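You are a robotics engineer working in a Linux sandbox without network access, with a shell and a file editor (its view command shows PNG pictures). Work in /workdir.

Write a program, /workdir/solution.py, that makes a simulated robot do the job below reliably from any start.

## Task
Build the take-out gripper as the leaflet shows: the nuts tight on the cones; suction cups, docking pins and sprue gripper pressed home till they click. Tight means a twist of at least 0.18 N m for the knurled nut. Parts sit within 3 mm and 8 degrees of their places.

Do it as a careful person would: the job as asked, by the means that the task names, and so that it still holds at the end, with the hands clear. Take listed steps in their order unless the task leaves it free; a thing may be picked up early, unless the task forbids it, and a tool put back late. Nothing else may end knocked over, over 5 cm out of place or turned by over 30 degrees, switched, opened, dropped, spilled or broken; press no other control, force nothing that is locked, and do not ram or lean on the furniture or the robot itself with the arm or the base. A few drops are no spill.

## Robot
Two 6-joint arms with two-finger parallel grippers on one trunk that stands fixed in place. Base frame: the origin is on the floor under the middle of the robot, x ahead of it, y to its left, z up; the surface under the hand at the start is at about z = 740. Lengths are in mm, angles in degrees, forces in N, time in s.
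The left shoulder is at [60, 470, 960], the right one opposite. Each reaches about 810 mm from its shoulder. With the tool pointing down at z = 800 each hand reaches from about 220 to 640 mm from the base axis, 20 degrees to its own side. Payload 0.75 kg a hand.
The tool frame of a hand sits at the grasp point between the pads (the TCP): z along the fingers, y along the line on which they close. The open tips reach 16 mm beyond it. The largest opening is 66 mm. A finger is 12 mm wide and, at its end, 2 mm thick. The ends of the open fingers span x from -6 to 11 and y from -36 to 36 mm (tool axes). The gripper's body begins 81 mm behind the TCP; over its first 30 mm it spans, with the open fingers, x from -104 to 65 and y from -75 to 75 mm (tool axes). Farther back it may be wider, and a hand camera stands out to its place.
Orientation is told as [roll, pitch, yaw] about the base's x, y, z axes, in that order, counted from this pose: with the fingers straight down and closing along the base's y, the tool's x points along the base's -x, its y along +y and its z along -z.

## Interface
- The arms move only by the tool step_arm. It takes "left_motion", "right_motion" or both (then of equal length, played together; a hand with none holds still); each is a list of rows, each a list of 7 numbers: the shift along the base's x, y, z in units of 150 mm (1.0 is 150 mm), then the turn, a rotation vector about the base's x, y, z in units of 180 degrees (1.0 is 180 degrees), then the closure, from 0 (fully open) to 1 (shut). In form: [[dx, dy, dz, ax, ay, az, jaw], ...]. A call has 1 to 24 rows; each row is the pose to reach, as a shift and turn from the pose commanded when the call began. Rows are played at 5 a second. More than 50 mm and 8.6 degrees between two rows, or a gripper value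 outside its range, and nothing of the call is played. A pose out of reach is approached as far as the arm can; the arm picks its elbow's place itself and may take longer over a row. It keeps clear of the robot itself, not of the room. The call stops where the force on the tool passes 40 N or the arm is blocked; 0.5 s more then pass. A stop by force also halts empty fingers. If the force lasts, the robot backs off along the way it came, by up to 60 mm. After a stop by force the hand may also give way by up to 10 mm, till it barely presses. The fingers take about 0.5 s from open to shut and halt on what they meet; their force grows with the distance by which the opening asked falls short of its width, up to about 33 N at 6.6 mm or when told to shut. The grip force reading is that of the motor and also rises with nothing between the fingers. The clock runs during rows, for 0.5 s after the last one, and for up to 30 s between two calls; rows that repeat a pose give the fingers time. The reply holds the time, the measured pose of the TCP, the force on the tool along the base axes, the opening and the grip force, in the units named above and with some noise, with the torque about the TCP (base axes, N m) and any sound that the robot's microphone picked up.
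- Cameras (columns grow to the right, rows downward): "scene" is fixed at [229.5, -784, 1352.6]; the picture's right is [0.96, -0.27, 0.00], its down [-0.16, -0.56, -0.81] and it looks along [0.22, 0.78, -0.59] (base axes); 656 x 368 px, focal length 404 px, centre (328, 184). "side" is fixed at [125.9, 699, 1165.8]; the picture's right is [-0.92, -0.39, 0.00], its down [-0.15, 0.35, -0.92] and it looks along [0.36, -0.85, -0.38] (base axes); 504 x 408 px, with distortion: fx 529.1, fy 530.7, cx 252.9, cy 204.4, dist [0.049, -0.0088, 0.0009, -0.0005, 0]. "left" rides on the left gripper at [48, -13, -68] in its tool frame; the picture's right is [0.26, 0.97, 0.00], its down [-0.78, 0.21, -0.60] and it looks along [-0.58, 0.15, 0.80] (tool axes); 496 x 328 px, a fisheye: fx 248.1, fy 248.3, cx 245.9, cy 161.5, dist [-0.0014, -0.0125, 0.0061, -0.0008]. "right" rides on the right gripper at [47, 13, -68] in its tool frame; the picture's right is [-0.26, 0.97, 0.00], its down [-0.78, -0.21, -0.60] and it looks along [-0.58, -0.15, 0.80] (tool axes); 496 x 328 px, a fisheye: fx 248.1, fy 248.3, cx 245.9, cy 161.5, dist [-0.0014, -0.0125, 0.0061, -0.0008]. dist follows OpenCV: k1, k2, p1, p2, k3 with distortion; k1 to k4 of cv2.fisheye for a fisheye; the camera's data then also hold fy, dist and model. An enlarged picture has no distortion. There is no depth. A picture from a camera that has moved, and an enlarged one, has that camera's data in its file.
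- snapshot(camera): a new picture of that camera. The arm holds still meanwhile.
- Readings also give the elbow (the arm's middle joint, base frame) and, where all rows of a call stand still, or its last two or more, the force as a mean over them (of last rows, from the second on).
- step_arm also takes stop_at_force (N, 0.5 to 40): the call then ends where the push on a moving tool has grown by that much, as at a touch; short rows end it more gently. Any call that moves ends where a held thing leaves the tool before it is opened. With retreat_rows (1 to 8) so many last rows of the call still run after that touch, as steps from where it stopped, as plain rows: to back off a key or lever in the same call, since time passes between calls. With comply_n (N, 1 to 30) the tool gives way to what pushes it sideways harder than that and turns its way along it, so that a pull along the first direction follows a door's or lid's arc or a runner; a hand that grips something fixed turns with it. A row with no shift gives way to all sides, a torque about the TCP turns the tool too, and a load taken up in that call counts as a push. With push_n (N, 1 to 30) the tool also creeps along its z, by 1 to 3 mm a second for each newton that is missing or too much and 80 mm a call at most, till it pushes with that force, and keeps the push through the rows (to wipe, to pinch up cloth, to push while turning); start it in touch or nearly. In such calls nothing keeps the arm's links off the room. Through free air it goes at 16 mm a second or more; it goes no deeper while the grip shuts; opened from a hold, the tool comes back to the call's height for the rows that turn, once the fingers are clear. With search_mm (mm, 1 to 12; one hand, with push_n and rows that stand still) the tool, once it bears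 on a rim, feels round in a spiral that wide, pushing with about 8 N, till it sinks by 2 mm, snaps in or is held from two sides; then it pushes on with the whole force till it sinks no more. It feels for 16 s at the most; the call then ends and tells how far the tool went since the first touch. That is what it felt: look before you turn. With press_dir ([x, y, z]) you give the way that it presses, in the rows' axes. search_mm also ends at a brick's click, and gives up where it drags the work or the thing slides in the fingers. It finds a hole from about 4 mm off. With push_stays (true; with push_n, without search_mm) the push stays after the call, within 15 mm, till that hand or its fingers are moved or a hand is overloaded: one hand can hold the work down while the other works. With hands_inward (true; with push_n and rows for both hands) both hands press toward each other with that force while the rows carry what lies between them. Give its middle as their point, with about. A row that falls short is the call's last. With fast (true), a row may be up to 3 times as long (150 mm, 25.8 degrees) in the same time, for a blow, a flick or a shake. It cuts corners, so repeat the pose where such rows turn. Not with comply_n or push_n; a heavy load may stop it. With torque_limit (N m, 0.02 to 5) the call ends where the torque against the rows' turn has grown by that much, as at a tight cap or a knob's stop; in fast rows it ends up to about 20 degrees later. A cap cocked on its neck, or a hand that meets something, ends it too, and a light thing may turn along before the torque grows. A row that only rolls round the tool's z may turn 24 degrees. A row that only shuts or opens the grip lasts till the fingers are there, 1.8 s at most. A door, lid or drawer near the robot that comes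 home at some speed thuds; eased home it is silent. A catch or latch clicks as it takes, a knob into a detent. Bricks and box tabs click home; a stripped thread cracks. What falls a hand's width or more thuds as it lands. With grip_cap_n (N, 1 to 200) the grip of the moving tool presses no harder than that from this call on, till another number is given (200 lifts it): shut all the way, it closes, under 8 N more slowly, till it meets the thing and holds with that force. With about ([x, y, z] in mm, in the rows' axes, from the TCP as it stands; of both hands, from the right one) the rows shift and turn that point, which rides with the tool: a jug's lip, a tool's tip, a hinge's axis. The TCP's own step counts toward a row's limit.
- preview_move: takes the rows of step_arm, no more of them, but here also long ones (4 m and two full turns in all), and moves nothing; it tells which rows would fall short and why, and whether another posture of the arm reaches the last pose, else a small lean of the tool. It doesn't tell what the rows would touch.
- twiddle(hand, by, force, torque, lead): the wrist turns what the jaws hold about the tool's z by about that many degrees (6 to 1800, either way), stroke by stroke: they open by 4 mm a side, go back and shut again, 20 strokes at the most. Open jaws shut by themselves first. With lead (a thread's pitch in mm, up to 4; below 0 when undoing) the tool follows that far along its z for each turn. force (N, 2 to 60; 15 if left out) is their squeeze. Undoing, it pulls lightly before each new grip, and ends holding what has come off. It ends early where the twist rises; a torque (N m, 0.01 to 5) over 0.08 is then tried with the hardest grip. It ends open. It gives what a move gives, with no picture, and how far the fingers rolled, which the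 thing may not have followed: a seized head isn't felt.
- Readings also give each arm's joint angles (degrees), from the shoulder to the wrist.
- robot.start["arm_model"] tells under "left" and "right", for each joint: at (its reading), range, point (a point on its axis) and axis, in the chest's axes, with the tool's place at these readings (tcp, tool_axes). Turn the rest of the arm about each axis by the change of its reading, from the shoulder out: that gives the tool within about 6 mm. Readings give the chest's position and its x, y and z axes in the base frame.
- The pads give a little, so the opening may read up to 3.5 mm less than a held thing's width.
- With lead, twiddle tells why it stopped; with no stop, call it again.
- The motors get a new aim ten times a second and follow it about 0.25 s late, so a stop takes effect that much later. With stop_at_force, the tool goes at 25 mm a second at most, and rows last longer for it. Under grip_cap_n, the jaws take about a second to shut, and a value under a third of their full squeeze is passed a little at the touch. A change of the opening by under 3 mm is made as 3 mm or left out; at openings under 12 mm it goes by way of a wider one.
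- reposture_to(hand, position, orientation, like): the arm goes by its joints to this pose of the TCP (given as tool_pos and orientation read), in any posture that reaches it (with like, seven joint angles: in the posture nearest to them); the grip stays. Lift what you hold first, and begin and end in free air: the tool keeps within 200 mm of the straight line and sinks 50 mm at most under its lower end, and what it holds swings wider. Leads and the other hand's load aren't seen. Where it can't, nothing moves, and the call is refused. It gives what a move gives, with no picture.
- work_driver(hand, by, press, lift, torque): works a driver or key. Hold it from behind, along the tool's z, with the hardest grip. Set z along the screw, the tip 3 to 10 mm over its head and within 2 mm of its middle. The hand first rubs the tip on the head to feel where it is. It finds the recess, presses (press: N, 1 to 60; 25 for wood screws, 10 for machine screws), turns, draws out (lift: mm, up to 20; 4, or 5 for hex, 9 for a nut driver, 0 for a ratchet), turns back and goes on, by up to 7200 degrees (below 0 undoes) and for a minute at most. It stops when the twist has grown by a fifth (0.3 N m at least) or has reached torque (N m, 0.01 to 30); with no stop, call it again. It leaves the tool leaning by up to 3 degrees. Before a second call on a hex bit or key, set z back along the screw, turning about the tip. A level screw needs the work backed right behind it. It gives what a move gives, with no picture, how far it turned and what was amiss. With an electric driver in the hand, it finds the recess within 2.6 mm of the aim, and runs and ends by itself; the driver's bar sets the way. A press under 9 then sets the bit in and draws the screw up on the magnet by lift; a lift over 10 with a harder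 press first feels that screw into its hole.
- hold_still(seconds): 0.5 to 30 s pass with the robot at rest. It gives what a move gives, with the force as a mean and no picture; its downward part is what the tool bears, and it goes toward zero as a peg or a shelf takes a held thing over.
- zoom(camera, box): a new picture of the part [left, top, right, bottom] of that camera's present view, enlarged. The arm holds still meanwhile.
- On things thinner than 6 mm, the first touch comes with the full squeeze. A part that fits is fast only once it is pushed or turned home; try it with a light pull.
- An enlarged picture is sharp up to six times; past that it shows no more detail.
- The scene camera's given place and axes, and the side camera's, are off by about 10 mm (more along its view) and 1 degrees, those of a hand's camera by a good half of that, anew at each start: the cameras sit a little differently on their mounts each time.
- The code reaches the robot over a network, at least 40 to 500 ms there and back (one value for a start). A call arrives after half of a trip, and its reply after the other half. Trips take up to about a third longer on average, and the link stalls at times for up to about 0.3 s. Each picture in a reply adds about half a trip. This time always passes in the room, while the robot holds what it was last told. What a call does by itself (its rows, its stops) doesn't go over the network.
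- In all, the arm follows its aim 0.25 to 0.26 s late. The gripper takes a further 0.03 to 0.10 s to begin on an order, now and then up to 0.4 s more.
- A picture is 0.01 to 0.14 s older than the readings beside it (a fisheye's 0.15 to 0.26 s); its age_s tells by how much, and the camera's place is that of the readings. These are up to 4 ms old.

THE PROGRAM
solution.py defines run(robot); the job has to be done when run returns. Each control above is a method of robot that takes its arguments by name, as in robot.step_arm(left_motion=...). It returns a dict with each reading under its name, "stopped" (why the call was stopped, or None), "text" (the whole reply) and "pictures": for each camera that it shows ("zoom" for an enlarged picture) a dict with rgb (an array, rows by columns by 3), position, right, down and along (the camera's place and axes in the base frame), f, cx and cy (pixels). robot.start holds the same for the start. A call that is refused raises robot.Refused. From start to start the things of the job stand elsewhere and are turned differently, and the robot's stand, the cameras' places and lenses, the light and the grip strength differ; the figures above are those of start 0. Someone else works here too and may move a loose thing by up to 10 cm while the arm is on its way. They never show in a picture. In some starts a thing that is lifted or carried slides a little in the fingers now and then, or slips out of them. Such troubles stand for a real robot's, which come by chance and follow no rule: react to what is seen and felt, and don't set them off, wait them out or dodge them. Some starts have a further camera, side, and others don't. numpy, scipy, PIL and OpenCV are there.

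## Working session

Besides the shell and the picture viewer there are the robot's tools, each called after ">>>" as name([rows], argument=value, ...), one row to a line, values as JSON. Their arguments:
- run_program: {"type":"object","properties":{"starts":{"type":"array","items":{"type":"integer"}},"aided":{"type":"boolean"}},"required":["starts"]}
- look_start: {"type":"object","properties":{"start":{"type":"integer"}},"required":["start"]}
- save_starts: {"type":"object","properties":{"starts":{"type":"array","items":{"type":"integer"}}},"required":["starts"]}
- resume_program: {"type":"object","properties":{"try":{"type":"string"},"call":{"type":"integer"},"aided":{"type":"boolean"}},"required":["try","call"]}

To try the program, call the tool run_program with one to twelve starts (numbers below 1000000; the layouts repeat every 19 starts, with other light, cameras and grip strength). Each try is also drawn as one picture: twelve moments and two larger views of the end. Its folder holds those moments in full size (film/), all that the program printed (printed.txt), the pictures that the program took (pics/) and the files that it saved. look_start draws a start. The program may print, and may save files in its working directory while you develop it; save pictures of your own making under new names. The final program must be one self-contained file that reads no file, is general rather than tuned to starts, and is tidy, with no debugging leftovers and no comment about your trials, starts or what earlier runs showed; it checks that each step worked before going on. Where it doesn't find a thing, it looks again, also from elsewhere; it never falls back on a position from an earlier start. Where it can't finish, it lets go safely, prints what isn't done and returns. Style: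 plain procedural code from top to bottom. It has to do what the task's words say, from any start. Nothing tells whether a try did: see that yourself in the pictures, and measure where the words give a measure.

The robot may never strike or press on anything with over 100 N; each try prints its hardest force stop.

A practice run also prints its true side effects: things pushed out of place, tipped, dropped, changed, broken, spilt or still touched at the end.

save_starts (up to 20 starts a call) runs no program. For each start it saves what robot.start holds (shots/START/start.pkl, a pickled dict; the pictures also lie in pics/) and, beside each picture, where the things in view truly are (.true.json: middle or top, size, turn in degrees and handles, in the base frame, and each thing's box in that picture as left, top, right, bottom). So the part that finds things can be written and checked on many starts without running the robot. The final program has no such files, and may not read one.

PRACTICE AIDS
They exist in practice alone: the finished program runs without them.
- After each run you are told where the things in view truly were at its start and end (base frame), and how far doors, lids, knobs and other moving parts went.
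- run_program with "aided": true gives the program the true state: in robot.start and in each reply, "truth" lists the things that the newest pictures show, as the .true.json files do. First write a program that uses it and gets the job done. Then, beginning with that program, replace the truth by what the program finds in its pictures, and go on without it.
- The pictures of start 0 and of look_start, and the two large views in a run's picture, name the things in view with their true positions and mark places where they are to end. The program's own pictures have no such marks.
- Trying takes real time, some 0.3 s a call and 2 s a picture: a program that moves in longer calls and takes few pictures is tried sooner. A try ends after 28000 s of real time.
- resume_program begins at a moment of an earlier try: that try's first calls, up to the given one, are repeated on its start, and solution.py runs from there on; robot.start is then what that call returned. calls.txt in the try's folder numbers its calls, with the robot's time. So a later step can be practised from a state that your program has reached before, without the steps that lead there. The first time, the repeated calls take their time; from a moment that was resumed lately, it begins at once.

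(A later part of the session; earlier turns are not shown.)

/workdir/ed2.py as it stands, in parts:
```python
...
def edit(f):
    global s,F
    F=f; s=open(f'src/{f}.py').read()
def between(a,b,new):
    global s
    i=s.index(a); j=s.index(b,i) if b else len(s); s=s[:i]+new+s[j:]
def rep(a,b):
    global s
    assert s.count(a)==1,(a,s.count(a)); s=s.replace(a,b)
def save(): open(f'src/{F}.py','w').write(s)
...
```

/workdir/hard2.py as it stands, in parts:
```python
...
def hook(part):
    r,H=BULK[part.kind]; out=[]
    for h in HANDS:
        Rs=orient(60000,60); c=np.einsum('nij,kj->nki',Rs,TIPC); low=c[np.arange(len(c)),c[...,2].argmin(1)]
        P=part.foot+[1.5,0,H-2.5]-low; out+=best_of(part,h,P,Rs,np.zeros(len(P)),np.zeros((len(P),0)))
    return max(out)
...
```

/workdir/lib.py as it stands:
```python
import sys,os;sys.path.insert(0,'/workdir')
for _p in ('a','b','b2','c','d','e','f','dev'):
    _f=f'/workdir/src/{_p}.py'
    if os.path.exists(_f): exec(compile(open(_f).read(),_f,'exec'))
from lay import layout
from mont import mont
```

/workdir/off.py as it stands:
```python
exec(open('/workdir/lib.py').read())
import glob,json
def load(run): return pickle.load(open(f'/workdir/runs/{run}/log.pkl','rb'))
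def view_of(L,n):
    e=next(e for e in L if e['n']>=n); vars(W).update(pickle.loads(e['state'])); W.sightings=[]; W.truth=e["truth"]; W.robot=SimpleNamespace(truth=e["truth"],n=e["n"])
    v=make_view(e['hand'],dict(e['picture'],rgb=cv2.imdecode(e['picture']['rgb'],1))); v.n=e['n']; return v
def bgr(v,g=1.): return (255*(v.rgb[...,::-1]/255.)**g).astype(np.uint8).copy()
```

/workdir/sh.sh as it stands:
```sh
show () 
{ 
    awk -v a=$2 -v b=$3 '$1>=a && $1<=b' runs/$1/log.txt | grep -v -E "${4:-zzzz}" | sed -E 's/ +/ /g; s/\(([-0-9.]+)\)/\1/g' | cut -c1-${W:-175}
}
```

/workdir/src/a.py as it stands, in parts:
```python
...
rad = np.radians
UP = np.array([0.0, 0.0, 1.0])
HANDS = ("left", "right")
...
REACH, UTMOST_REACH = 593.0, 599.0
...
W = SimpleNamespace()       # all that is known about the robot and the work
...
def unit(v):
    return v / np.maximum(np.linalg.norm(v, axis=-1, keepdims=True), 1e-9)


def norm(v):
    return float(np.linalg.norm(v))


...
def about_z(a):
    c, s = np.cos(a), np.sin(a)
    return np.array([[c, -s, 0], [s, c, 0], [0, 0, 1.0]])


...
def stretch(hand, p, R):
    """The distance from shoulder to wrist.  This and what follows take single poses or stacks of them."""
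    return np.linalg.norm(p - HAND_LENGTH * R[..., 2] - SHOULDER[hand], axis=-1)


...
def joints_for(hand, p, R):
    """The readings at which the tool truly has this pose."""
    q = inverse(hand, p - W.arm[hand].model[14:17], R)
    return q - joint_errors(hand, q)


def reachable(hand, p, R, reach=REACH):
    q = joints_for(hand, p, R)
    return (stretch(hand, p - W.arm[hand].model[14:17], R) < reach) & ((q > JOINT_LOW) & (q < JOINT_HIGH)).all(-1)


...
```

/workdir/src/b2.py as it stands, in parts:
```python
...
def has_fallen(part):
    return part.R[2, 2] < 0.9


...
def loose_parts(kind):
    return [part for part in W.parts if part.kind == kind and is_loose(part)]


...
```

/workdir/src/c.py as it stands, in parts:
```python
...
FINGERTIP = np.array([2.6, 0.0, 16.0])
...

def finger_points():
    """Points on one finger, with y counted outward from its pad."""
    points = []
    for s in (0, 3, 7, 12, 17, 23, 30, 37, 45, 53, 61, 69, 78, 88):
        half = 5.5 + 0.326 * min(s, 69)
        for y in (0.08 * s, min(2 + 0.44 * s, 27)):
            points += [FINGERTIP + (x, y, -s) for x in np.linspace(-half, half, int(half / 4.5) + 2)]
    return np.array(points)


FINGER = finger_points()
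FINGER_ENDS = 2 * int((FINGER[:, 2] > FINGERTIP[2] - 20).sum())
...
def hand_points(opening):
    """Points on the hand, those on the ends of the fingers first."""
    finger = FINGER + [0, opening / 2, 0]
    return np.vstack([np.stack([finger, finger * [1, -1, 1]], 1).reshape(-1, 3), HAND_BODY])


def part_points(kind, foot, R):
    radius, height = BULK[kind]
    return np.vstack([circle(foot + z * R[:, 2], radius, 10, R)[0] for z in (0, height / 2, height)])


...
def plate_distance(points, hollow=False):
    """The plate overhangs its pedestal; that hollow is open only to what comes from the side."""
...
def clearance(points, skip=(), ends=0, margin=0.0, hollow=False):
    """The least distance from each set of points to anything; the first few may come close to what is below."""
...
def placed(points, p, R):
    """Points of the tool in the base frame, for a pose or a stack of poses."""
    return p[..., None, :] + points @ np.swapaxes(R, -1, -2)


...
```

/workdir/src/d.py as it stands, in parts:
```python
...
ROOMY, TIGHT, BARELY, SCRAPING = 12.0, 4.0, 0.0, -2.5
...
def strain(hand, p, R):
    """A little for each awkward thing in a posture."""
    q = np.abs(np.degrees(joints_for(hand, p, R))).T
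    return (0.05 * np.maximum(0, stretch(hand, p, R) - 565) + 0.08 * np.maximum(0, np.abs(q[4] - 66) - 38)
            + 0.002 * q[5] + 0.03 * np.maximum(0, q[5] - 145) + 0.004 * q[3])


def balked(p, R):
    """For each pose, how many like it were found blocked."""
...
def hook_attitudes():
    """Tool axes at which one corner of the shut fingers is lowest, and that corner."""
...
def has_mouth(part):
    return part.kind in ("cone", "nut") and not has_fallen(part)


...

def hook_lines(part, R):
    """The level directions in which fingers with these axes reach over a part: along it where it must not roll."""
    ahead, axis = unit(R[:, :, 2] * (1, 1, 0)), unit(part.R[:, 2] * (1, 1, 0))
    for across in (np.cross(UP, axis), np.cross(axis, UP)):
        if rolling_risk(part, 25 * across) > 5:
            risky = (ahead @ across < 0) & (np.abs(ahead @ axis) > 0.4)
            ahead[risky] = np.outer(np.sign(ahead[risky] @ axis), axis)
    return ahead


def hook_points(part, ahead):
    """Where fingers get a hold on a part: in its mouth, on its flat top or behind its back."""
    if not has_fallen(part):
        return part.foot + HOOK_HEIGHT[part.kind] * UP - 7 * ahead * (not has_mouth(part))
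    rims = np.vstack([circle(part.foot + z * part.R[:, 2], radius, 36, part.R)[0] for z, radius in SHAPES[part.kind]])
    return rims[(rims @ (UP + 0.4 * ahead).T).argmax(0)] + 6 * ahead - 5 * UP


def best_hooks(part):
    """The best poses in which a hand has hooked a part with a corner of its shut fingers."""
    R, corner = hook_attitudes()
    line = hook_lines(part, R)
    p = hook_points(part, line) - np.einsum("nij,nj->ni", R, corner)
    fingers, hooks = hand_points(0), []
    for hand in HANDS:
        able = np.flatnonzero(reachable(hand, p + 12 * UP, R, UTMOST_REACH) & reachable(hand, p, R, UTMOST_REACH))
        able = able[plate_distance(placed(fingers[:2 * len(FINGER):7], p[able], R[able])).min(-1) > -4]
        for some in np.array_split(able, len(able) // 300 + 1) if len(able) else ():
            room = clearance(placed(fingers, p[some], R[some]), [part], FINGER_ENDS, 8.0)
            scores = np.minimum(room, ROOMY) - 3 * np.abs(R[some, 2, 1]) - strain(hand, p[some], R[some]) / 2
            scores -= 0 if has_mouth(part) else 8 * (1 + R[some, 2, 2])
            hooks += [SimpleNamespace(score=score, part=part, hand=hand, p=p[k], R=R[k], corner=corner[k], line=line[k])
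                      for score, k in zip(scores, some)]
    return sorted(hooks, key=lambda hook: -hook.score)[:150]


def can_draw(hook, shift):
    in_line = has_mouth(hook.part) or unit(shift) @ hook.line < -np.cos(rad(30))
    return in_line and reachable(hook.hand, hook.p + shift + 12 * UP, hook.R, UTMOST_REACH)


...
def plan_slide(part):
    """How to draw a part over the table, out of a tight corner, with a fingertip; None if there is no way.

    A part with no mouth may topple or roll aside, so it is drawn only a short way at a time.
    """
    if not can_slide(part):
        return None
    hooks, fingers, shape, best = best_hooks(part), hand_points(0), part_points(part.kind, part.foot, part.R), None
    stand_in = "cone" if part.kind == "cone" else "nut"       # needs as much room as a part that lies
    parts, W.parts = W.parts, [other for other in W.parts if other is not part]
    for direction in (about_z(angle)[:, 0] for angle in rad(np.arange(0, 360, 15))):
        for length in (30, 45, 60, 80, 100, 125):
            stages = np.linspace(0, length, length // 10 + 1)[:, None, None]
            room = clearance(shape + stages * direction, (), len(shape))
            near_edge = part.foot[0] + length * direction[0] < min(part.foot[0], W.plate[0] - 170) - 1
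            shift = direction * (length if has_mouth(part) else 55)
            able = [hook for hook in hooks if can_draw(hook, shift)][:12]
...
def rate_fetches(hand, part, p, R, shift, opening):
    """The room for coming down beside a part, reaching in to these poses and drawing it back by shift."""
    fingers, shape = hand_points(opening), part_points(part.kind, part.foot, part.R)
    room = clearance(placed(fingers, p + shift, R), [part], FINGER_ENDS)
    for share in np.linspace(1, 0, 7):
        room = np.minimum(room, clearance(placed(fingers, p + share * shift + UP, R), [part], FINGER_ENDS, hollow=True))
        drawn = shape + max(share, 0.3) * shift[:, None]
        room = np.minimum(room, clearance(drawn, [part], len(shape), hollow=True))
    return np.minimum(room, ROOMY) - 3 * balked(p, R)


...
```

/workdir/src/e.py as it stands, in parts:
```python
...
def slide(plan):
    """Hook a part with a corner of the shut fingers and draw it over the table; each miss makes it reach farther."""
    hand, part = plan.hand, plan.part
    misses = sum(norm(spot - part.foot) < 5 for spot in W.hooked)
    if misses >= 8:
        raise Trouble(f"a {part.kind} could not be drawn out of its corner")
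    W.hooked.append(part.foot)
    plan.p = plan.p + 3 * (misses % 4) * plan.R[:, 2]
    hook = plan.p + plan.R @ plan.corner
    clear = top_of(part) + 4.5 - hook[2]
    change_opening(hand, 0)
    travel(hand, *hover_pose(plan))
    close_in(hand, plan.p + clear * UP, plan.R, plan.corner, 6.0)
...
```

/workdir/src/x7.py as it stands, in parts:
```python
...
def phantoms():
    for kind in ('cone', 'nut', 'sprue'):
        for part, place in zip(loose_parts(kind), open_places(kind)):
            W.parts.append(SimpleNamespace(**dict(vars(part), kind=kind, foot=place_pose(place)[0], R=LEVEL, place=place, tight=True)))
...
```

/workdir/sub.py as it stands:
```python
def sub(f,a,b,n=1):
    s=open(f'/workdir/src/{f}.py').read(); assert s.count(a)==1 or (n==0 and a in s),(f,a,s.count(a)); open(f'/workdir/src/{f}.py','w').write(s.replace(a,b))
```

```bash
cd /workdir && cat > t34.py <<'E'
exec(open('/workdir/off.py').read())
n,st=pickle.load(open('runs/033_start2030/cp_survey.pkl','rb')); vars(W).update(st); W.balks=[]; W.hooked=[]
exec(open('src/x7.py').read().split('def hide')[0]); phantoms()
cup=min(loose_parts('cup'),key=lambda p:norm(p.foot[:2]-(604,7))); print(cup.foot,W.plate)
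def dense():
    P=[]
    for s in np.arange(0,88,1.5):
        half=5.5+0.326*min(s,69); y=min(2+0.44*s,27)
        P+=[FINGERTIP+(a*half,b*y,-s) for a in (1,-1) for b in (1,-1)]
    return np.array(P)
D=dense(); R,corner=hook_attitudes(); F=hand_points(0)
h=best_hooks(cup)[0]; print('chosen',h.R[:,2],h.R[2],'coarse',clearance(placed(F,h.p,h.R),[cup],FINGER_ENDS,8.),'dense',plate_distance(placed(D,h.p,h.R)).min(), 'q2',np.degrees(joints_for(h.hand,h.p,h.R)[1]))
for dy in (6,0,-6,-10):
    row=[]
    for dx in (-6,-3,0,4,8,11):
        p=cup.foot+(dx,dy,24.5)-np.einsum('nij,nj->ni',R,corner); best=(-99,)
        for hand in HANDS:
            a=np.flatnonzero(reachable(hand,p+12*UP,R,UTMOST_REACH)&reachable(hand,p,R,UTMOST_REACH))
            if not len(a): continue
            d=plate_distance(placed(D,p[a],R[a])).min(-1); a2=a[np.argsort(-d)[:150]]; d=np.sort(d)[::-1][:150]
            r=np.minimum(d,clearance(placed(F,p[a2],R[a2]),[cup],FINGER_ENDS,8.)); k=r.argmax()
            best=max(best,(round(r[k],1),hand[0],round(np.degrees(np.arctan2(R[a2[k],1,2],R[a2[k],0,2]))),round(np.degrees(np.arccos(-R[a2[k],2,2]))),round(R[a2[k],2,1],2)))
        row.append(' '.join(str(x) for x in best))
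    print(dy,' | '.join(row))
L=load('033_start2002')
for k in (48,77,80,83,85):
    e=next(e for e in L if e['n']>=k); print(e['n'],[p.foot[:2].round() for p in pickle.loads(e['state'])['parts'] if p.kind=='cone'])
E
python3 t34.py; grep -E "cone" runs/033_start2002/log.txt | head -8 | cut -c1-170
```

```text
[604.6   5.4 740. ] [505.4  38.5 789.5   0. ]
chosen [ 0.3  0.7 -0.7] [ 0.6 -0.5 -0.7] coarse 2.627698698920426 dense 1.1082281676015449 q2 69.35620718460663
6 -1.7 l -60 36 0.2 | -2.2 l -50 36 -0.51 | -3.2 l -50 36 0.45 | -2.7 l -60 40 0.49 | -1.9 r 60 52 -0.27 | -1.1 r 60 52 -0.27
0 -1.7 r 70 52 -0.51 | -0.9 r 70 52 -0.51 | -1.3 r 70 52 -0.39 | -0.7 r 60 44 -0.24 | -0.1 r 60 48 -0.25 | 1.1 r 60 48 -0.25
-6 -0.7 r 70 48 0.48 | 0.9 r 70 48 -0.48 | 0.8 r 70 52 -0.6 | 1.1 r 60 44 0.35 | 2.0 r 60 44 -0.24 | 1.1 r 60 48 -0.25
-10 0.2 r 70 44 -0.45 | 0.9 r 70 48 0.48 | 3.4 r 70 48 -0.57 | 3.4 r 70 52 -0.6 | 3.1 r 70 56 -0.53 | 3.7 r 60 44 -0.24
48 []
77 [array([710., 380.]), array([497., 270.]), array([580., 239.]), array([ 629., -134.])]
83 [array([497., 270.]), array([580., 239.]), array([ 629., -134.])]
83 [array([497., 270.]), array([580., 239.]), array([ 629., -134.])]
85 [array([497., 270.]), array([581., 241.]), array([ 629., -134.])]
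  48    102    new cone [711.5 377.5 751. ] [ 0. -0.  1.] 0.89 ('TRUE', [710.0, 383.0, 751.0], 117.0, 0)
  48    102    new cone [496.8 268.1 751. ] [ 0. -0.  1.] 0.64 ('TRUE', [494.0, 273.0, 751.0], -32.0, 0)
  48    102    new cone [579.5 239.2 751. ] [-0.  0.  1.] 0.74 ('TRUE', [577.0, 242.0, 751.0], 127.0, 0)
  48    102    new cone [ 628.8 -134.2  751. ] [-0. -0.  1.] 0.47 ('TRUE', [643.0, 139.0, 751.0], -12.0, 0)
  51    124    inspect cone [711.4 379.4 740. ] (([0., 0., 0.]), (0.94), 2.2, (1.0), (0.91), (0.14)) ('TRUE', [710.0, 383.0, 751.0], 117.0, 0)
  62    137    inhand cone [10.8 -0.  15.8] (([ 1.1, -0. ,  2.5]), ([ 0.2, -0.7, -0.3]), (0.87), (62)) None
  74    165 HIDDEN cone [489.6 150.2 740. ]
  74    165 plan cone [709.7 380.  740. ] [0. 0. 1.] [42.  43.5  0. ] left score -1.9 carry z [ 0.4 -0.1 -0.9] (([42. , 43.5,  0. ]), ([0., 0., 1.]))
```

```bash
cd /workdir && . ./sh.sh; W=165; show 033_start2049 131 175 'creep|descend|again|confirm' | head -24; echo; show 033_start2068 137 160 'creep|descend|again|confirm' | head -12;  python3 - <<'E'
from ed2 import *
edit('c')
between('def finger_points(','FINGER = finger','''def finger_points(stations):
    """Points on one finger at these distances from its tip, with y counted outward from its pad."""
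    points = []
    for s in stations:
        half = 5.5 + 0.326 * min(s, 69)
        for y in (0.08 * s, min(2 + 0.44 * s, 27)):
            points += [FINGERTIP + (x, y, -s) for x in np.linspace(-half, half, int(half / 4.5) + 2)]
    return np.array(points)


''')
rep('FINGER = finger_points()','FINGER = finger_points((0, 3, 7, 12, 17, 23, 30, 37, 45, 53, 61, 69, 78, 88))')
save()
edit('d')
rep('''def hook_lines(part, R):
    """The level directions in which fingers with these axes reach over a part: along it where it must not roll."""
    ahead, axis = unit(R[:, :, 2] * (1, 1, 0)), unit(part.R[:, 2] * (1, 1, 0))
''','''def hook_lines(part, ahead):
    """The level directions in which fingers that point ahead reach over a part: along it where it must not roll."""
    axis = unit(part.R[:, 2] * (1, 1, 0))
''')
rep('- 7 * ahead * (not has_mouth(part))','- 10 * ahead * (not has_mouth(part))')
between('def best_hooks(','def can_draw(','''def best_hooks(part, askew=0.0):
    """The best poses in which a hand has hooked a part with a corner of its shut fingers."""
    R, corner = hook_attitudes()
    line = hook_lines(part, unit(R[:, :, 2] * (1, 1, 0)) @ about_z(askew))
    p = hook_points(part, line) - np.einsum("nij,nj->ni", R, corner)
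    fingers, hooks = hand_points(0), []
    flanks = np.vstack([finger_points(range(20, 80, 2)) * (1, sign, 1) for sign in (1, -1)])
    for hand in HANDS:
        able = np.flatnonzero(reachable(hand, p + 12 * UP, R, UTMOST_REACH) & reachable(hand, p, R, UTMOST_REACH))
        able = able[plate_distance(placed(fingers[:2 * len(FINGER):7], p[able], R[able])).min(-1) > -4]
        for some in np.array_split(able, len(able) // 300 + 1) if len(able) else ():
            room = clearance(placed(fingers, p[some], R[some]), [part], FINGER_ENDS, 8.0)
            room = np.minimum(room, plate_distance(placed(flanks, p[some], R[some])).min(-1))
            scores = np.minimum(room, ROOMY) - 3 * np.abs(R[some, 2, 1]) - strain(hand, p[some], R[some]) / 2
            scores -= 0 if has_mouth(part) else 8 * (1 + R[some, 2, 2])
            hooks += [SimpleNamespace(score=score, part=part, hand=hand, p=p[k], R=R[k], corner=corner[k], line=line[k])
                      for score, k in zip(scores, some)]
    return sorted(hooks, key=lambda hook: -hook.score)[:150]


''')
rep('''    hooks, fingers, shape, best = best_hooks(part), hand_points(0), part_points(part.kind, part.foot, part.R), None
''','''    angles = rad([0] if has_mouth(part) or has_fallen(part) else [0, 35, -35])
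    hooks = sorted((hook for angle in angles for hook in best_hooks(part, angle)), key=lambda hook: -hook.score)
    fingers, shape, best = hand_points(0), part_points(part.kind, part.foot, part.R), None
''')
rep('''    room = clearance(placed(fingers, p + shift, R), [part], FINGER_ENDS)
    for share in np.linspace(1, 0, 7):
        room = np.minimum(room, clearance(placed(fingers, p + share * shift + UP, R), [part], FINGER_ENDS, hollow=True))
        drawn = shape + max(share, 0.3) * shift[:, None]
        room = np.minimum(room, clearance(drawn, [part], len(shape), hollow=True))
    return np.minimum(room, ROOMY) - 3 * balked(p, R)
''','''    rooms = [clearance(placed(fingers, p + shift, R), [part], FINGER_ENDS, 6.0)]
    for share in np.linspace(1, 0, 7):
        rooms.append(clearance(placed(fingers, p + share * shift + UP, R), [part], FINGER_ENDS, 6.0, hollow=True))
        rooms.append(clearance(shape + max(share, 0.3) * shift[:, None], [part], len(shape), hollow=True))
    return np.minimum(np.min(rooms, 0), ROOMY) - 3 * balked(p, R)
''')
save()
edit('e')
rep('if misses >= 8:','if misses >= 12:')
save()
E
cat > t35.py <<'E'
exec(open('/workdir/off.py').read())
import time
exec(open('src/x7.py').read().split('def hide')[0])
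def dense():
    return np.array([FINGERTIP+(a*(5.5+0.326*min(s,69)),b*min(2+0.44*s,27),-s) for s in np.arange(0,88,1.) for a in (1,-1) for b in (1,-1)])
for s in (2030,2011,2049):
    n,st=pickle.load(open(f'runs/033_start{s}/cp_survey.pkl','rb')); vars(W).update(st); W.balks=[]; W.hooked=[]; phantoms()
    cup=min(loose_parts('cup'),key=lambda p:norm(p.foot[:2]-(604,7))); t=time.time(); h=plan_slide(cup)
    print(s,cup.foot,h.hand,h.p+h.R@h.corner-cup.foot,h.shift,h.R[:,2],h.R[2],'room',round(h.room,1),'dense',round(plate_distance(placed(dense(),h.p,h.R)).min(),1),'q2',np.degrees(joints_for(h.hand,h.p,h.R)[1]).round(1),stretch(h.hand,h.p,h.R).round(),'%.1fs'%(time.time()-t))
E
python3 t35.py
```

```text
 131 350 slid err [-3.1 3.6 0. ] F [ 6.9 5.9 -1.4] Tz 0.05 gap 0.0
 133 353 search right [595.4 -89.2 740. ] [('cup', 1)]
 136 362 new cup [593.9 -90.7 753. ] [-0. 0. 1.] 0.46 ('TRUE', [595.0, -89.0, 753.0], -8.0, 180)
 136 362 plan cup [593.9 -90.7 740. ] [-0. 0. 1.] [-42. -43.5 46. ] right score -9.7 carry z [ 0.2 0.3 -0.9] (([-42. , -43.5, 46. ]), ([0., 0., 1.]))
 140 382 inspect cup [595.8 -95.9 740. ] (([-0.2, -0. , 0. ]), 0.34, 1.8, 1.0, 0.8, 0.02) ('TRUE', [595.0, -89.0, 753.0], -8.0, 180)
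 140 382 OTHER REST [596. -90.5 753. ] [ 0. -0. -1.] 0.88
 143 394 inspect cup [596. -90.5 766. ] (([-0.4, -0.1, 0. ]), 0.46, 1.4, 1.0, 0.91, 0.0) ('TRUE', [595.0, -89.0, 753.0], -8.0, 180)
 149 416 down err [-0.5 0.5 0.6] F [-4.5 -2.2 2.1] Tz -0.03 gap 38.0
 150 418 shut err [0. 0.5 0.7] F [-2.8 -1. 3.2] Tz 0.05 gap 21.8
 153 421 inhand cup [14.4 -0.3 1.3] (([ 1.8, -1. , -0.7]), ([ 1.7, 11.7, 1.6]), 0.07, 5) [243. 276.6]
 156 433 inhand cup [14.4 -0.3 1.3] (([-0.3, 0.4, 0.1]), ([ 2. , -0.7, -1. ]), 0.87, 54) None
 164 444 set down err [2.6 0.2 1.6] F [-3.5 -6.8 5.5] Tz 0.05 gap 21.8
 168 450 plan cup [ 518.3 -179.3 740. ] [ 0. -0. 1.] [-42. -43.5 46. ] right score -1.4 carry z [ 0.2 0.1 -1. ] (([-42. , -43.5, 46. ]), ([0., 0., 1.]))
 170 458 inspect cup [ 517.4 -179.6 740. ] (([-0., 0., 0.]), 0.94, 1.7, 1.0, 0.92, 0.0) ('TRUE', [518.0, -178.0, 753.0], 1.0, 0)

 137 354 slid err [-5.7 10.8 0.4] F [-8.9 -1.7 4.3] Tz -0.02 gap 0.0
 139 357 search right [630.6 -93.4 740. ] [('cup', 1)]
 141 362 new cup [629.3 -99.7 752.3] [-0. -1. 0.3] 0.84 ('TRUE', [627.0, -100.0, 752.0], 18.0, 74)
 141 362 plan cup [629.3 -87.3 748.5] [-0. -1. 0.3] [42. 43.5 46. ] right score 6.5 pinch z [ 0.3 0.3 -0.9] (([-46. , -38.6, 0. ]), 1.6)
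 145 375 inspect cup [629.3 -87.3 748.5] (([-1.9, -1.8, 0. ]), 0.84, 1.5, 1.0, 0.85, 0.0) ('TRUE', [627.0, -100.0, 752.0], 18.0, 74)
 148 382 reached in err [-2. -1.6 0.9] F [-7.3 -5.3 2. ] Tz 0.01 gap 37.9
 150 384 pinched err [2.1 1.1 0.1] F [2.9 1.2 0.3] Tz 0.02 gap 27.4
 151 387 drawn err [0.1 1.2 0.4] F [ 6.3 4.7 -2.9] Tz -0.02 gap 27.4
 154 391 search right [ 592.9 -118. 740. ] [('cup', 1)]
 157 397 new cup [ 591.7 -126.6 752.3] [ 0.1 -1. 0.3] 0.82 ('TRUE', [590.0, -127.0, 752.0], 23.0, 74)
 157 397 plan cup [ 518. -179.7 740. ] [ 0. -0. 1.] [-42. -43.5 46. ] right score -1.4 carry z [ 0.2 0.1 -1. ] (([-42. , -43.5, 46. ]), ([0., 0., 1.]))
 160 409 inspect cup [ 516.9 -179.7 740. ] (([ 0., -0., 0.]), 0.94, 1.9, 1.0, 0.94, 0.0) ('TRUE', [518.0, -178.0, 753.0], 1.0, 0)
2030 [604.6   5.4 740. ] right [  0.9 -10.   24.5] [ -0. -55.   0.] [ 0.3  0.6 -0.7] [-0.6  0.3 -0.7] room 1.4 dense 0.7 q2 67.7 585.0 10.0s
2011 [603.9   5.3 740. ] right [  0.9 -10.   24.5] [ -0. -55.   0.] [ 0.3  0.6 -0.7] [-0.6  0.3 -0.7] room 1.0 dense 0.4 q2 67.7 585.0 9.1s
2049 [605.1   6.6 740. ] right [  0.9 -10.   24.5] [ -0. -55.   0.] [ 0.3  0.6 -0.7] [-0.6  0.3 -0.7] room 1.3 dense 0.7 q2 68.3 586.0 7.4s
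```

```bash
cd /workdir && ls && ls src && wc -l src/*.py && cat t35.py
```

```text
aims.py
build.py
chk.py
cups.py
det.pkl
dot.py
ed1.py
ed10.py
ed11.py
ed12.py
ed13.py
ed14.py
ed15.py
ed16.py
ed17.py
ed18.py
ed19.py
ed2.py
ed3.py
ed4.py
ed5.py
ed5b.py
ed6.py
ed7.py
ed8.py
ed9.py
fr.py
hard.py
hard2.py
hard3.py
hist.py
ih.py
ih2.pkl
ih2.py
ih3.py
ih4.pkl
ih4.py
ih5.py
ins.py
jw.pkl
jw.py
jw2.py
jw3.py
lay.py
lg.sh
lib.py
m1.png
mont.py
off.py
old
p0.py
path.py
path2.py
pics
rk.py
rk2.py
rows.pkl
runs
seg.sh
sh.sh
shots
shp.py
sim0.py
sim1.py
sim10.py
sim11.py
sim12.py
sim2.py
sim3.py
sim4.py
sim5.py
sim6.py
sim7.py
sim8.py
sim9.py
solution.py
src
start0
sub.py
summ.py
t1.py
t10.py
t11.py
t12.py
t13.py
t14.py
t15.py
t16.py
t17.py
t18.py
t19.py
t2.py
t20.py
t21.py
t22.py
t23.py
t24.py
t25.py
t26.py
t27.py
t28.py
t29.py
t3.py
t30.py
t31.py
t32.py
t33.py
t34.py
t35.py
t4.py
t5.py
t6.py
t7.py
t8.py
t9.py
v
x.py
a.py
b.py
b2.py
c.py
d.py
dev.py
e.py
f.py
x1.py
x2.py
x3.py
x4.py
x5.py
x6.py
x7.py
xlib.py
   421 src/a.py
   271 src/b.py
   366 src/b2.py
   186 src/c.py
   447 src/d.py
    78 src/dev.py
   609 src/e.py
   139 src/f.py
    20 src/x1.py
    35 src/x2.py
    34 src/x3.py
    13 src/x4.py
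    21 src/x5.py
    15 src/x6.py
    53 src/x7.py
    84 src/xlib.py
  2792 total
exec(open('/workdir/off.py').read())
import time
exec(open('src/x7.py').read().split('def hide')[0])
def dense():
    return np.array([FINGERTIP+(a*(5.5+0.326*min(s,69)),b*min(2+0.44*s,27),-s) for s in np.arange(0,88,1.) for a in (1,-1) for b in (1,-1)])
for s in (2030,2011,2049):
    n,st=pickle.load(open(f'runs/033_start{s}/cp_survey.pkl','rb')); vars(W).update(st); W.balks=[]; W.hooked=[]; phantoms()
    cup=min(loose_parts('cup'),key=lambda p:norm(p.foot[:2]-(604,7))); t=time.time(); h=plan_slide(cup)
    print(s,cup.foot,h.hand,h.p+h.R@h.corner-cup.foot,h.shift,h.R[:,2],h.R[2],'room',round(h.room,1),'dense',round(plate_distance(placed(dense(),h.p,h.R)).min(),1),'q2',np.degrees(joints_for(h.hand,h.p,h.R)[1]).round(1),stretch(h.hand,h.p,h.R).round(),'%.1fs'%(time.time()-t))
```

```bash
cd /workdir && grep -n "^def " src/a.py src/b.py src/b2.py src/c.py src/d.py src/e.py src/f.py
```

```text
src/a.py:42:def unit(v):
src/a.py:46:def norm(v):
src/a.py:50:def turn(vector):
src/a.py:54:def turn_vector(R):
src/a.py:58:def about_z(a):
src/a.py:63:def about_y(a):
src/a.py:68:def wrap(a, period=2 * np.pi):
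src/a.py:72:def bearing(hand, p):
src/a.py:77:def attitude(heading, tilt, flip=0):
src/a.py:84:def chain(hand, q):
src/a.py:97:def forward(hand, q):
src/a.py:101:def stretch(hand, p, R):
src/a.py:106:def inverse(hand, p, R):
src/a.py:119:def weight_torques(q):
src/a.py:128:def joint_errors(hand, q):
src/a.py:135:def joints_for(hand, p, R):
src/a.py:141:def reachable(hand, p, R, reach=REACH):
src/a.py:146:def true_pose(hand, q=None):
src/a.py:152:def true_camera(hand, q):
src/a.py:160:def call(control, **arguments):
src/a.py:167:def read_pose(reply, hand):
src/a.py:172:def note_reply(reply):
src/a.py:185:def rows_along(hand, commands, fast):
src/a.py:198:def play_poses(hand, poses, origin, **options):
src/a.py:207:def lead(arm, q, way):
src/a.py:214:def pose_variance(shift, angle):
src/a.py:218:def learn_friction(hand, before, way):
src/a.py:239:def assume_command(arm, command, shift, angle):
src/a.py:246:def resync(arm):
src/a.py:251:def give_under_push(hand, q):
src/a.py:257:def play_commands(hand, commands, rest, **options):
src/a.py:272:def drive(hand, path, rest=0, free=True, push=0.0, **options):
src/a.py:289:def straight(hand, p, R, step=25.0):
src/a.py:297:def glide(hand, p, R, step=25.0, **options):
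src/a.py:301:def tool_point(hand, point):
src/a.py:306:def levers(hand, point):
src/a.py:313:def fine_step(hand, point, shift):
src/a.py:319:def nudge(hand, point, shift, push=0.0):
src/a.py:326:def take_up_slack(hand):
src/a.py:334:def creep(hand, point, goal, stride=4.0, force=5.0):
src/a.py:353:def steer(hand, point, goal, tolerance):
src/a.py:363:def stir(hand, point, goal, radius, drop):
src/a.py:371:def relax(hand):
src/a.py:378:def order_opening(hand, opening):
src/a.py:383:def set_opening(hand, opening):
src/a.py:390:def take_over(hand):
src/a.py:408:def begin(robot):
src/b.py:16:def picture_axes(picture):
src/b.py:21:def ramp(x, low, high):
src/b.py:25:def table_colour(rgb):
src/b.py:32:def make_view(hand, picture):
src/b.py:59:def look(hand):
src/b.py:63:def project(view, X):
src/b.py:68:def in_picture(view, uv, depth, border=3):
src/b.py:73:def sample(image, uv):
src/b.py:78:def step_down(F):
src/b.py:82:def find_edges(view, uv, normal, material, reach, fringe):
src/b.py:107:def measure_edges(view, X, tangent, outward, material, reach, fringe=0):
src/b.py:122:def robust_step(edges, J, reach, prior, so_far):
src/b.py:134:def circle(centre, radius, n, R=np.eye(3)):
src/b.py:140:def frustum_outline(eye, foot, R, z0, r0, z1, r1, n=24):
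src/b.py:163:def on_plate(point):
src/b.py:167:def plate_edges(eye):
src/b.py:189:def fit_camera(view, reaches, shift, swing):
src/b.py:203:def search_plate(view, span):
src/b.py:230:def fit_models():
src/b.py:255:def sight_plate(view, span=0):
src/b2.py:22:def middle_of(kind):
src/b2.py:26:def middle_point(part):
src/b2.py:30:def has_fallen(part):
src/b2.py:34:def foot_over_floor(kind, R):
src/b2.py:39:def floor_of(part):
src/b2.py:43:def rest_axes(tilts):
src/b2.py:48:def part_outline(kind, eye, foot, R):
src/b2.py:63:def fit_part(view, kind, foot, R, frame, spread, reach, pinch=1.0, mark=None):
src/b2.py:97:def find_dot(view, near):
src/b2.py:115:def paint_hull(view, mask, points):
src/b2.py:121:def silhouette(view, kind, foot, R):
src/b2.py:129:def without(view, mask):
src/b2.py:133:def parts_off_their_feet(view, but=None):
src/b2.py:142:def behind_plate(view):
src/b2.py:156:def likeness(view, kind, foot, R):
src/b2.py:171:def open_view(view, kind, floor, but=None):
src/b2.py:177:def on_ray(view, ray, height):
src/b2.py:181:def blobs(view, kind, floor):
src/b2.py:194:def fit_resting(view, kind, foot, R, reach):
src/b2.py:213:def right_way_round(view, fit):
src/b2.py:232:def part_on_ray(view, kind, ray, floor, may_have_fallen):
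src/b2.py:253:def is_loose(part):
src/b2.py:257:def loose_parts(kind):
src/b2.py:261:def forget(part):
src/b2.py:266:def missing(kind):
src/b2.py:271:def notice(view):
src/b2.py:293:def enter_part(fit):
src/b2.py:305:def jaw_edges(eye):
src/b2.py:321:def jaw_turn(view, foot, R, slack=2.5):
src/b2.py:345:def find_leaflet(views):
src/c.py:13:def box_points(low, high, pitch):
src/c.py:19:def finger_points(stations):
src/c.py:38:def hand_points(opening):
src/c.py:44:def part_points(kind, foot, R):
src/c.py:49:def top_of(part):
src/c.py:53:def box_distance(points, centre, R, half):
src/c.py:59:def plate_distance(points, hollow=False):
src/c.py:68:def leaflet_distance(points):
src/c.py:74:def posts(skip, margin):
src/c.py:89:def clearance(points, skip=(), ends=0, margin=0.0, hollow=False):
src/c.py:106:def placed(points, p, R):
src/c.py:111:def moving_points(hand):
src/c.py:120:def within_reach(hand, p, R, margin=2.0):
src/c.py:127:def travel(hand, p, R, rest=1):
src/c.py:153:def lifted(hand, p, R, height):
src/c.py:157:def rise(hand, height):
src/c.py:162:def change_opening(hand, opening):
src/c.py:175:def parked(hand):
src/c.py:179:def park(hand):
src/c.py:184:def use(hand):
src/d.py:22:def make_grip(kind, tilt, height, aside=0.0, cost=0.0):
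src/d.py:32:def rolled(grip, angle):
src/d.py:39:def seated(kind, foot, R):
src/d.py:48:def list_grips(kind):
src/d.py:55:def list_side_grips(kind):
src/d.py:66:def tool_pose(grip, foot, R):
src/d.py:72:def make_place(kind, point, R=LEVEL, final=False, keyed=False):
src/d.py:77:def list_places():
src/d.py:83:def open_places(kind):
src/d.py:87:def place_pose(place):
src/d.py:91:def stack_under(foot):
src/d.py:95:def strain(hand, p, R):
src/d.py:102:def balked(p, R):
src/d.py:111:def rate_spins(hand, grip, foot, R, lift, sunk):
src/d.py:133:def with_room(rating, least):
src/d.py:137:def rate_taking(hand, grip, part):
src/d.py:141:def rate_putting(hand, grip, place):
src/d.py:146:def plan_transfer(part, place, least, memo):
src/d.py:174:def moved(part, foot, R):
src/d.py:178:def by_reach(spots):
src/d.py:182:def table_places(part, tilts=(0,)):
src/d.py:191:def standing_places(part, keyed=False):
src/d.py:200:def best_plan(plans):
src/d.py:204:def plan_relay(part, spots, goals, least, memo):
src/d.py:221:def plan_righting(part):
src/d.py:234:def hook_attitudes():
src/d.py:243:def has_mouth(part):
src/d.py:247:def rolling_risk(part, pull):
src/d.py:256:def hook_lines(part, ahead):
src/d.py:266:def hook_points(part, ahead):
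src/d.py:274:def best_hooks(part, askew=0.0):
src/d.py:294:def can_draw(hook, shift):
src/d.py:299:def can_slide(part):
src/d.py:303:def is_covered(part):
src/d.py:308:def plan_slide(part):
src/d.py:345:def rate_fetches(hand, part, p, R, shift, opening):
src/d.py:355:def plan_fetch(part):
src/d.py:381:def outlook(part):
src/d.py:391:def pair_up(kind):
src/d.py:404:def plan_standing(part, place):
src/d.py:418:def plan_move(pairs):
src/d.py:431:def plan_strokes(foot):
src/e.py:12:def side(hand):
src/e.py:16:def viewpoint(hand, target, swing, tilt, flip, distance, lowest=0.0):
src/e.py:28:def in_sight(hand, p, R, points):
src/e.py:38:def viewpoints(hand, points, distance):
src/e.py:51:def look_from(hand, pose):
src/e.py:56:def find_plate(hand):
src/e.py:66:def calibrate(hand):
src/e.py:87:def survey():
src/e.py:95:def search(kinds):
src/e.py:116:def other_rest(view, part, fit):
src/e.py:131:def inspect(hand, part, hover):
src/e.py:168:def grips_it(hand, kind):
src/e.py:172:def hover_pose(plan):
src/e.py:177:def descend(hand, p, R, point, step):
src/e.py:187:def close_in(hand, p, R, point, start=8.0):
src/e.py:193:def come_down(hand, p, R, start):
src/e.py:207:def see_in_hand(view, doubt):
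src/e.py:254:def take(plan):
src/e.py:274:def slide(plan):
src/e.py:306:def fetch(plan):
src/e.py:331:def foot_height(hand):
src/e.py:335:def press_home(hand, point, floor, hardest):
src/e.py:348:def lead_in(hand, place, mouth):
src/e.py:367:def lead_home(hand, place, pose_at):
src/e.py:384:def press_on_top(part):
src/e.py:405:def let_go(hand, place):
src/e.py:422:def confirm(hand, part):
src/e.py:438:def set_down(hand, place, pose_at):
src/e.py:448:def put_back(hand):
src/e.py:462:def rate_placing(hand, place, least):
src/e.py:470:def put(hand, place):
src/e.py:521:def seeming_shift(view, seen, point):
src/e.py:526:def height_in_place(view, part):
src/e.py:536:def tighten(nut):
src/f.py:9:def advance(kind):
src/f.py:37:def put_away(hand):
src/f.py:49:def recover():
src/f.py:71:def persist(work, done, patience):
src/f.py:91:def slack_parts(kind):
src/f.py:95:def work_on(kind):
src/f.py:104:def undone(kind):
src/f.py:108:def withdraw(hand):
src/f.py:118:def run(robot):
```

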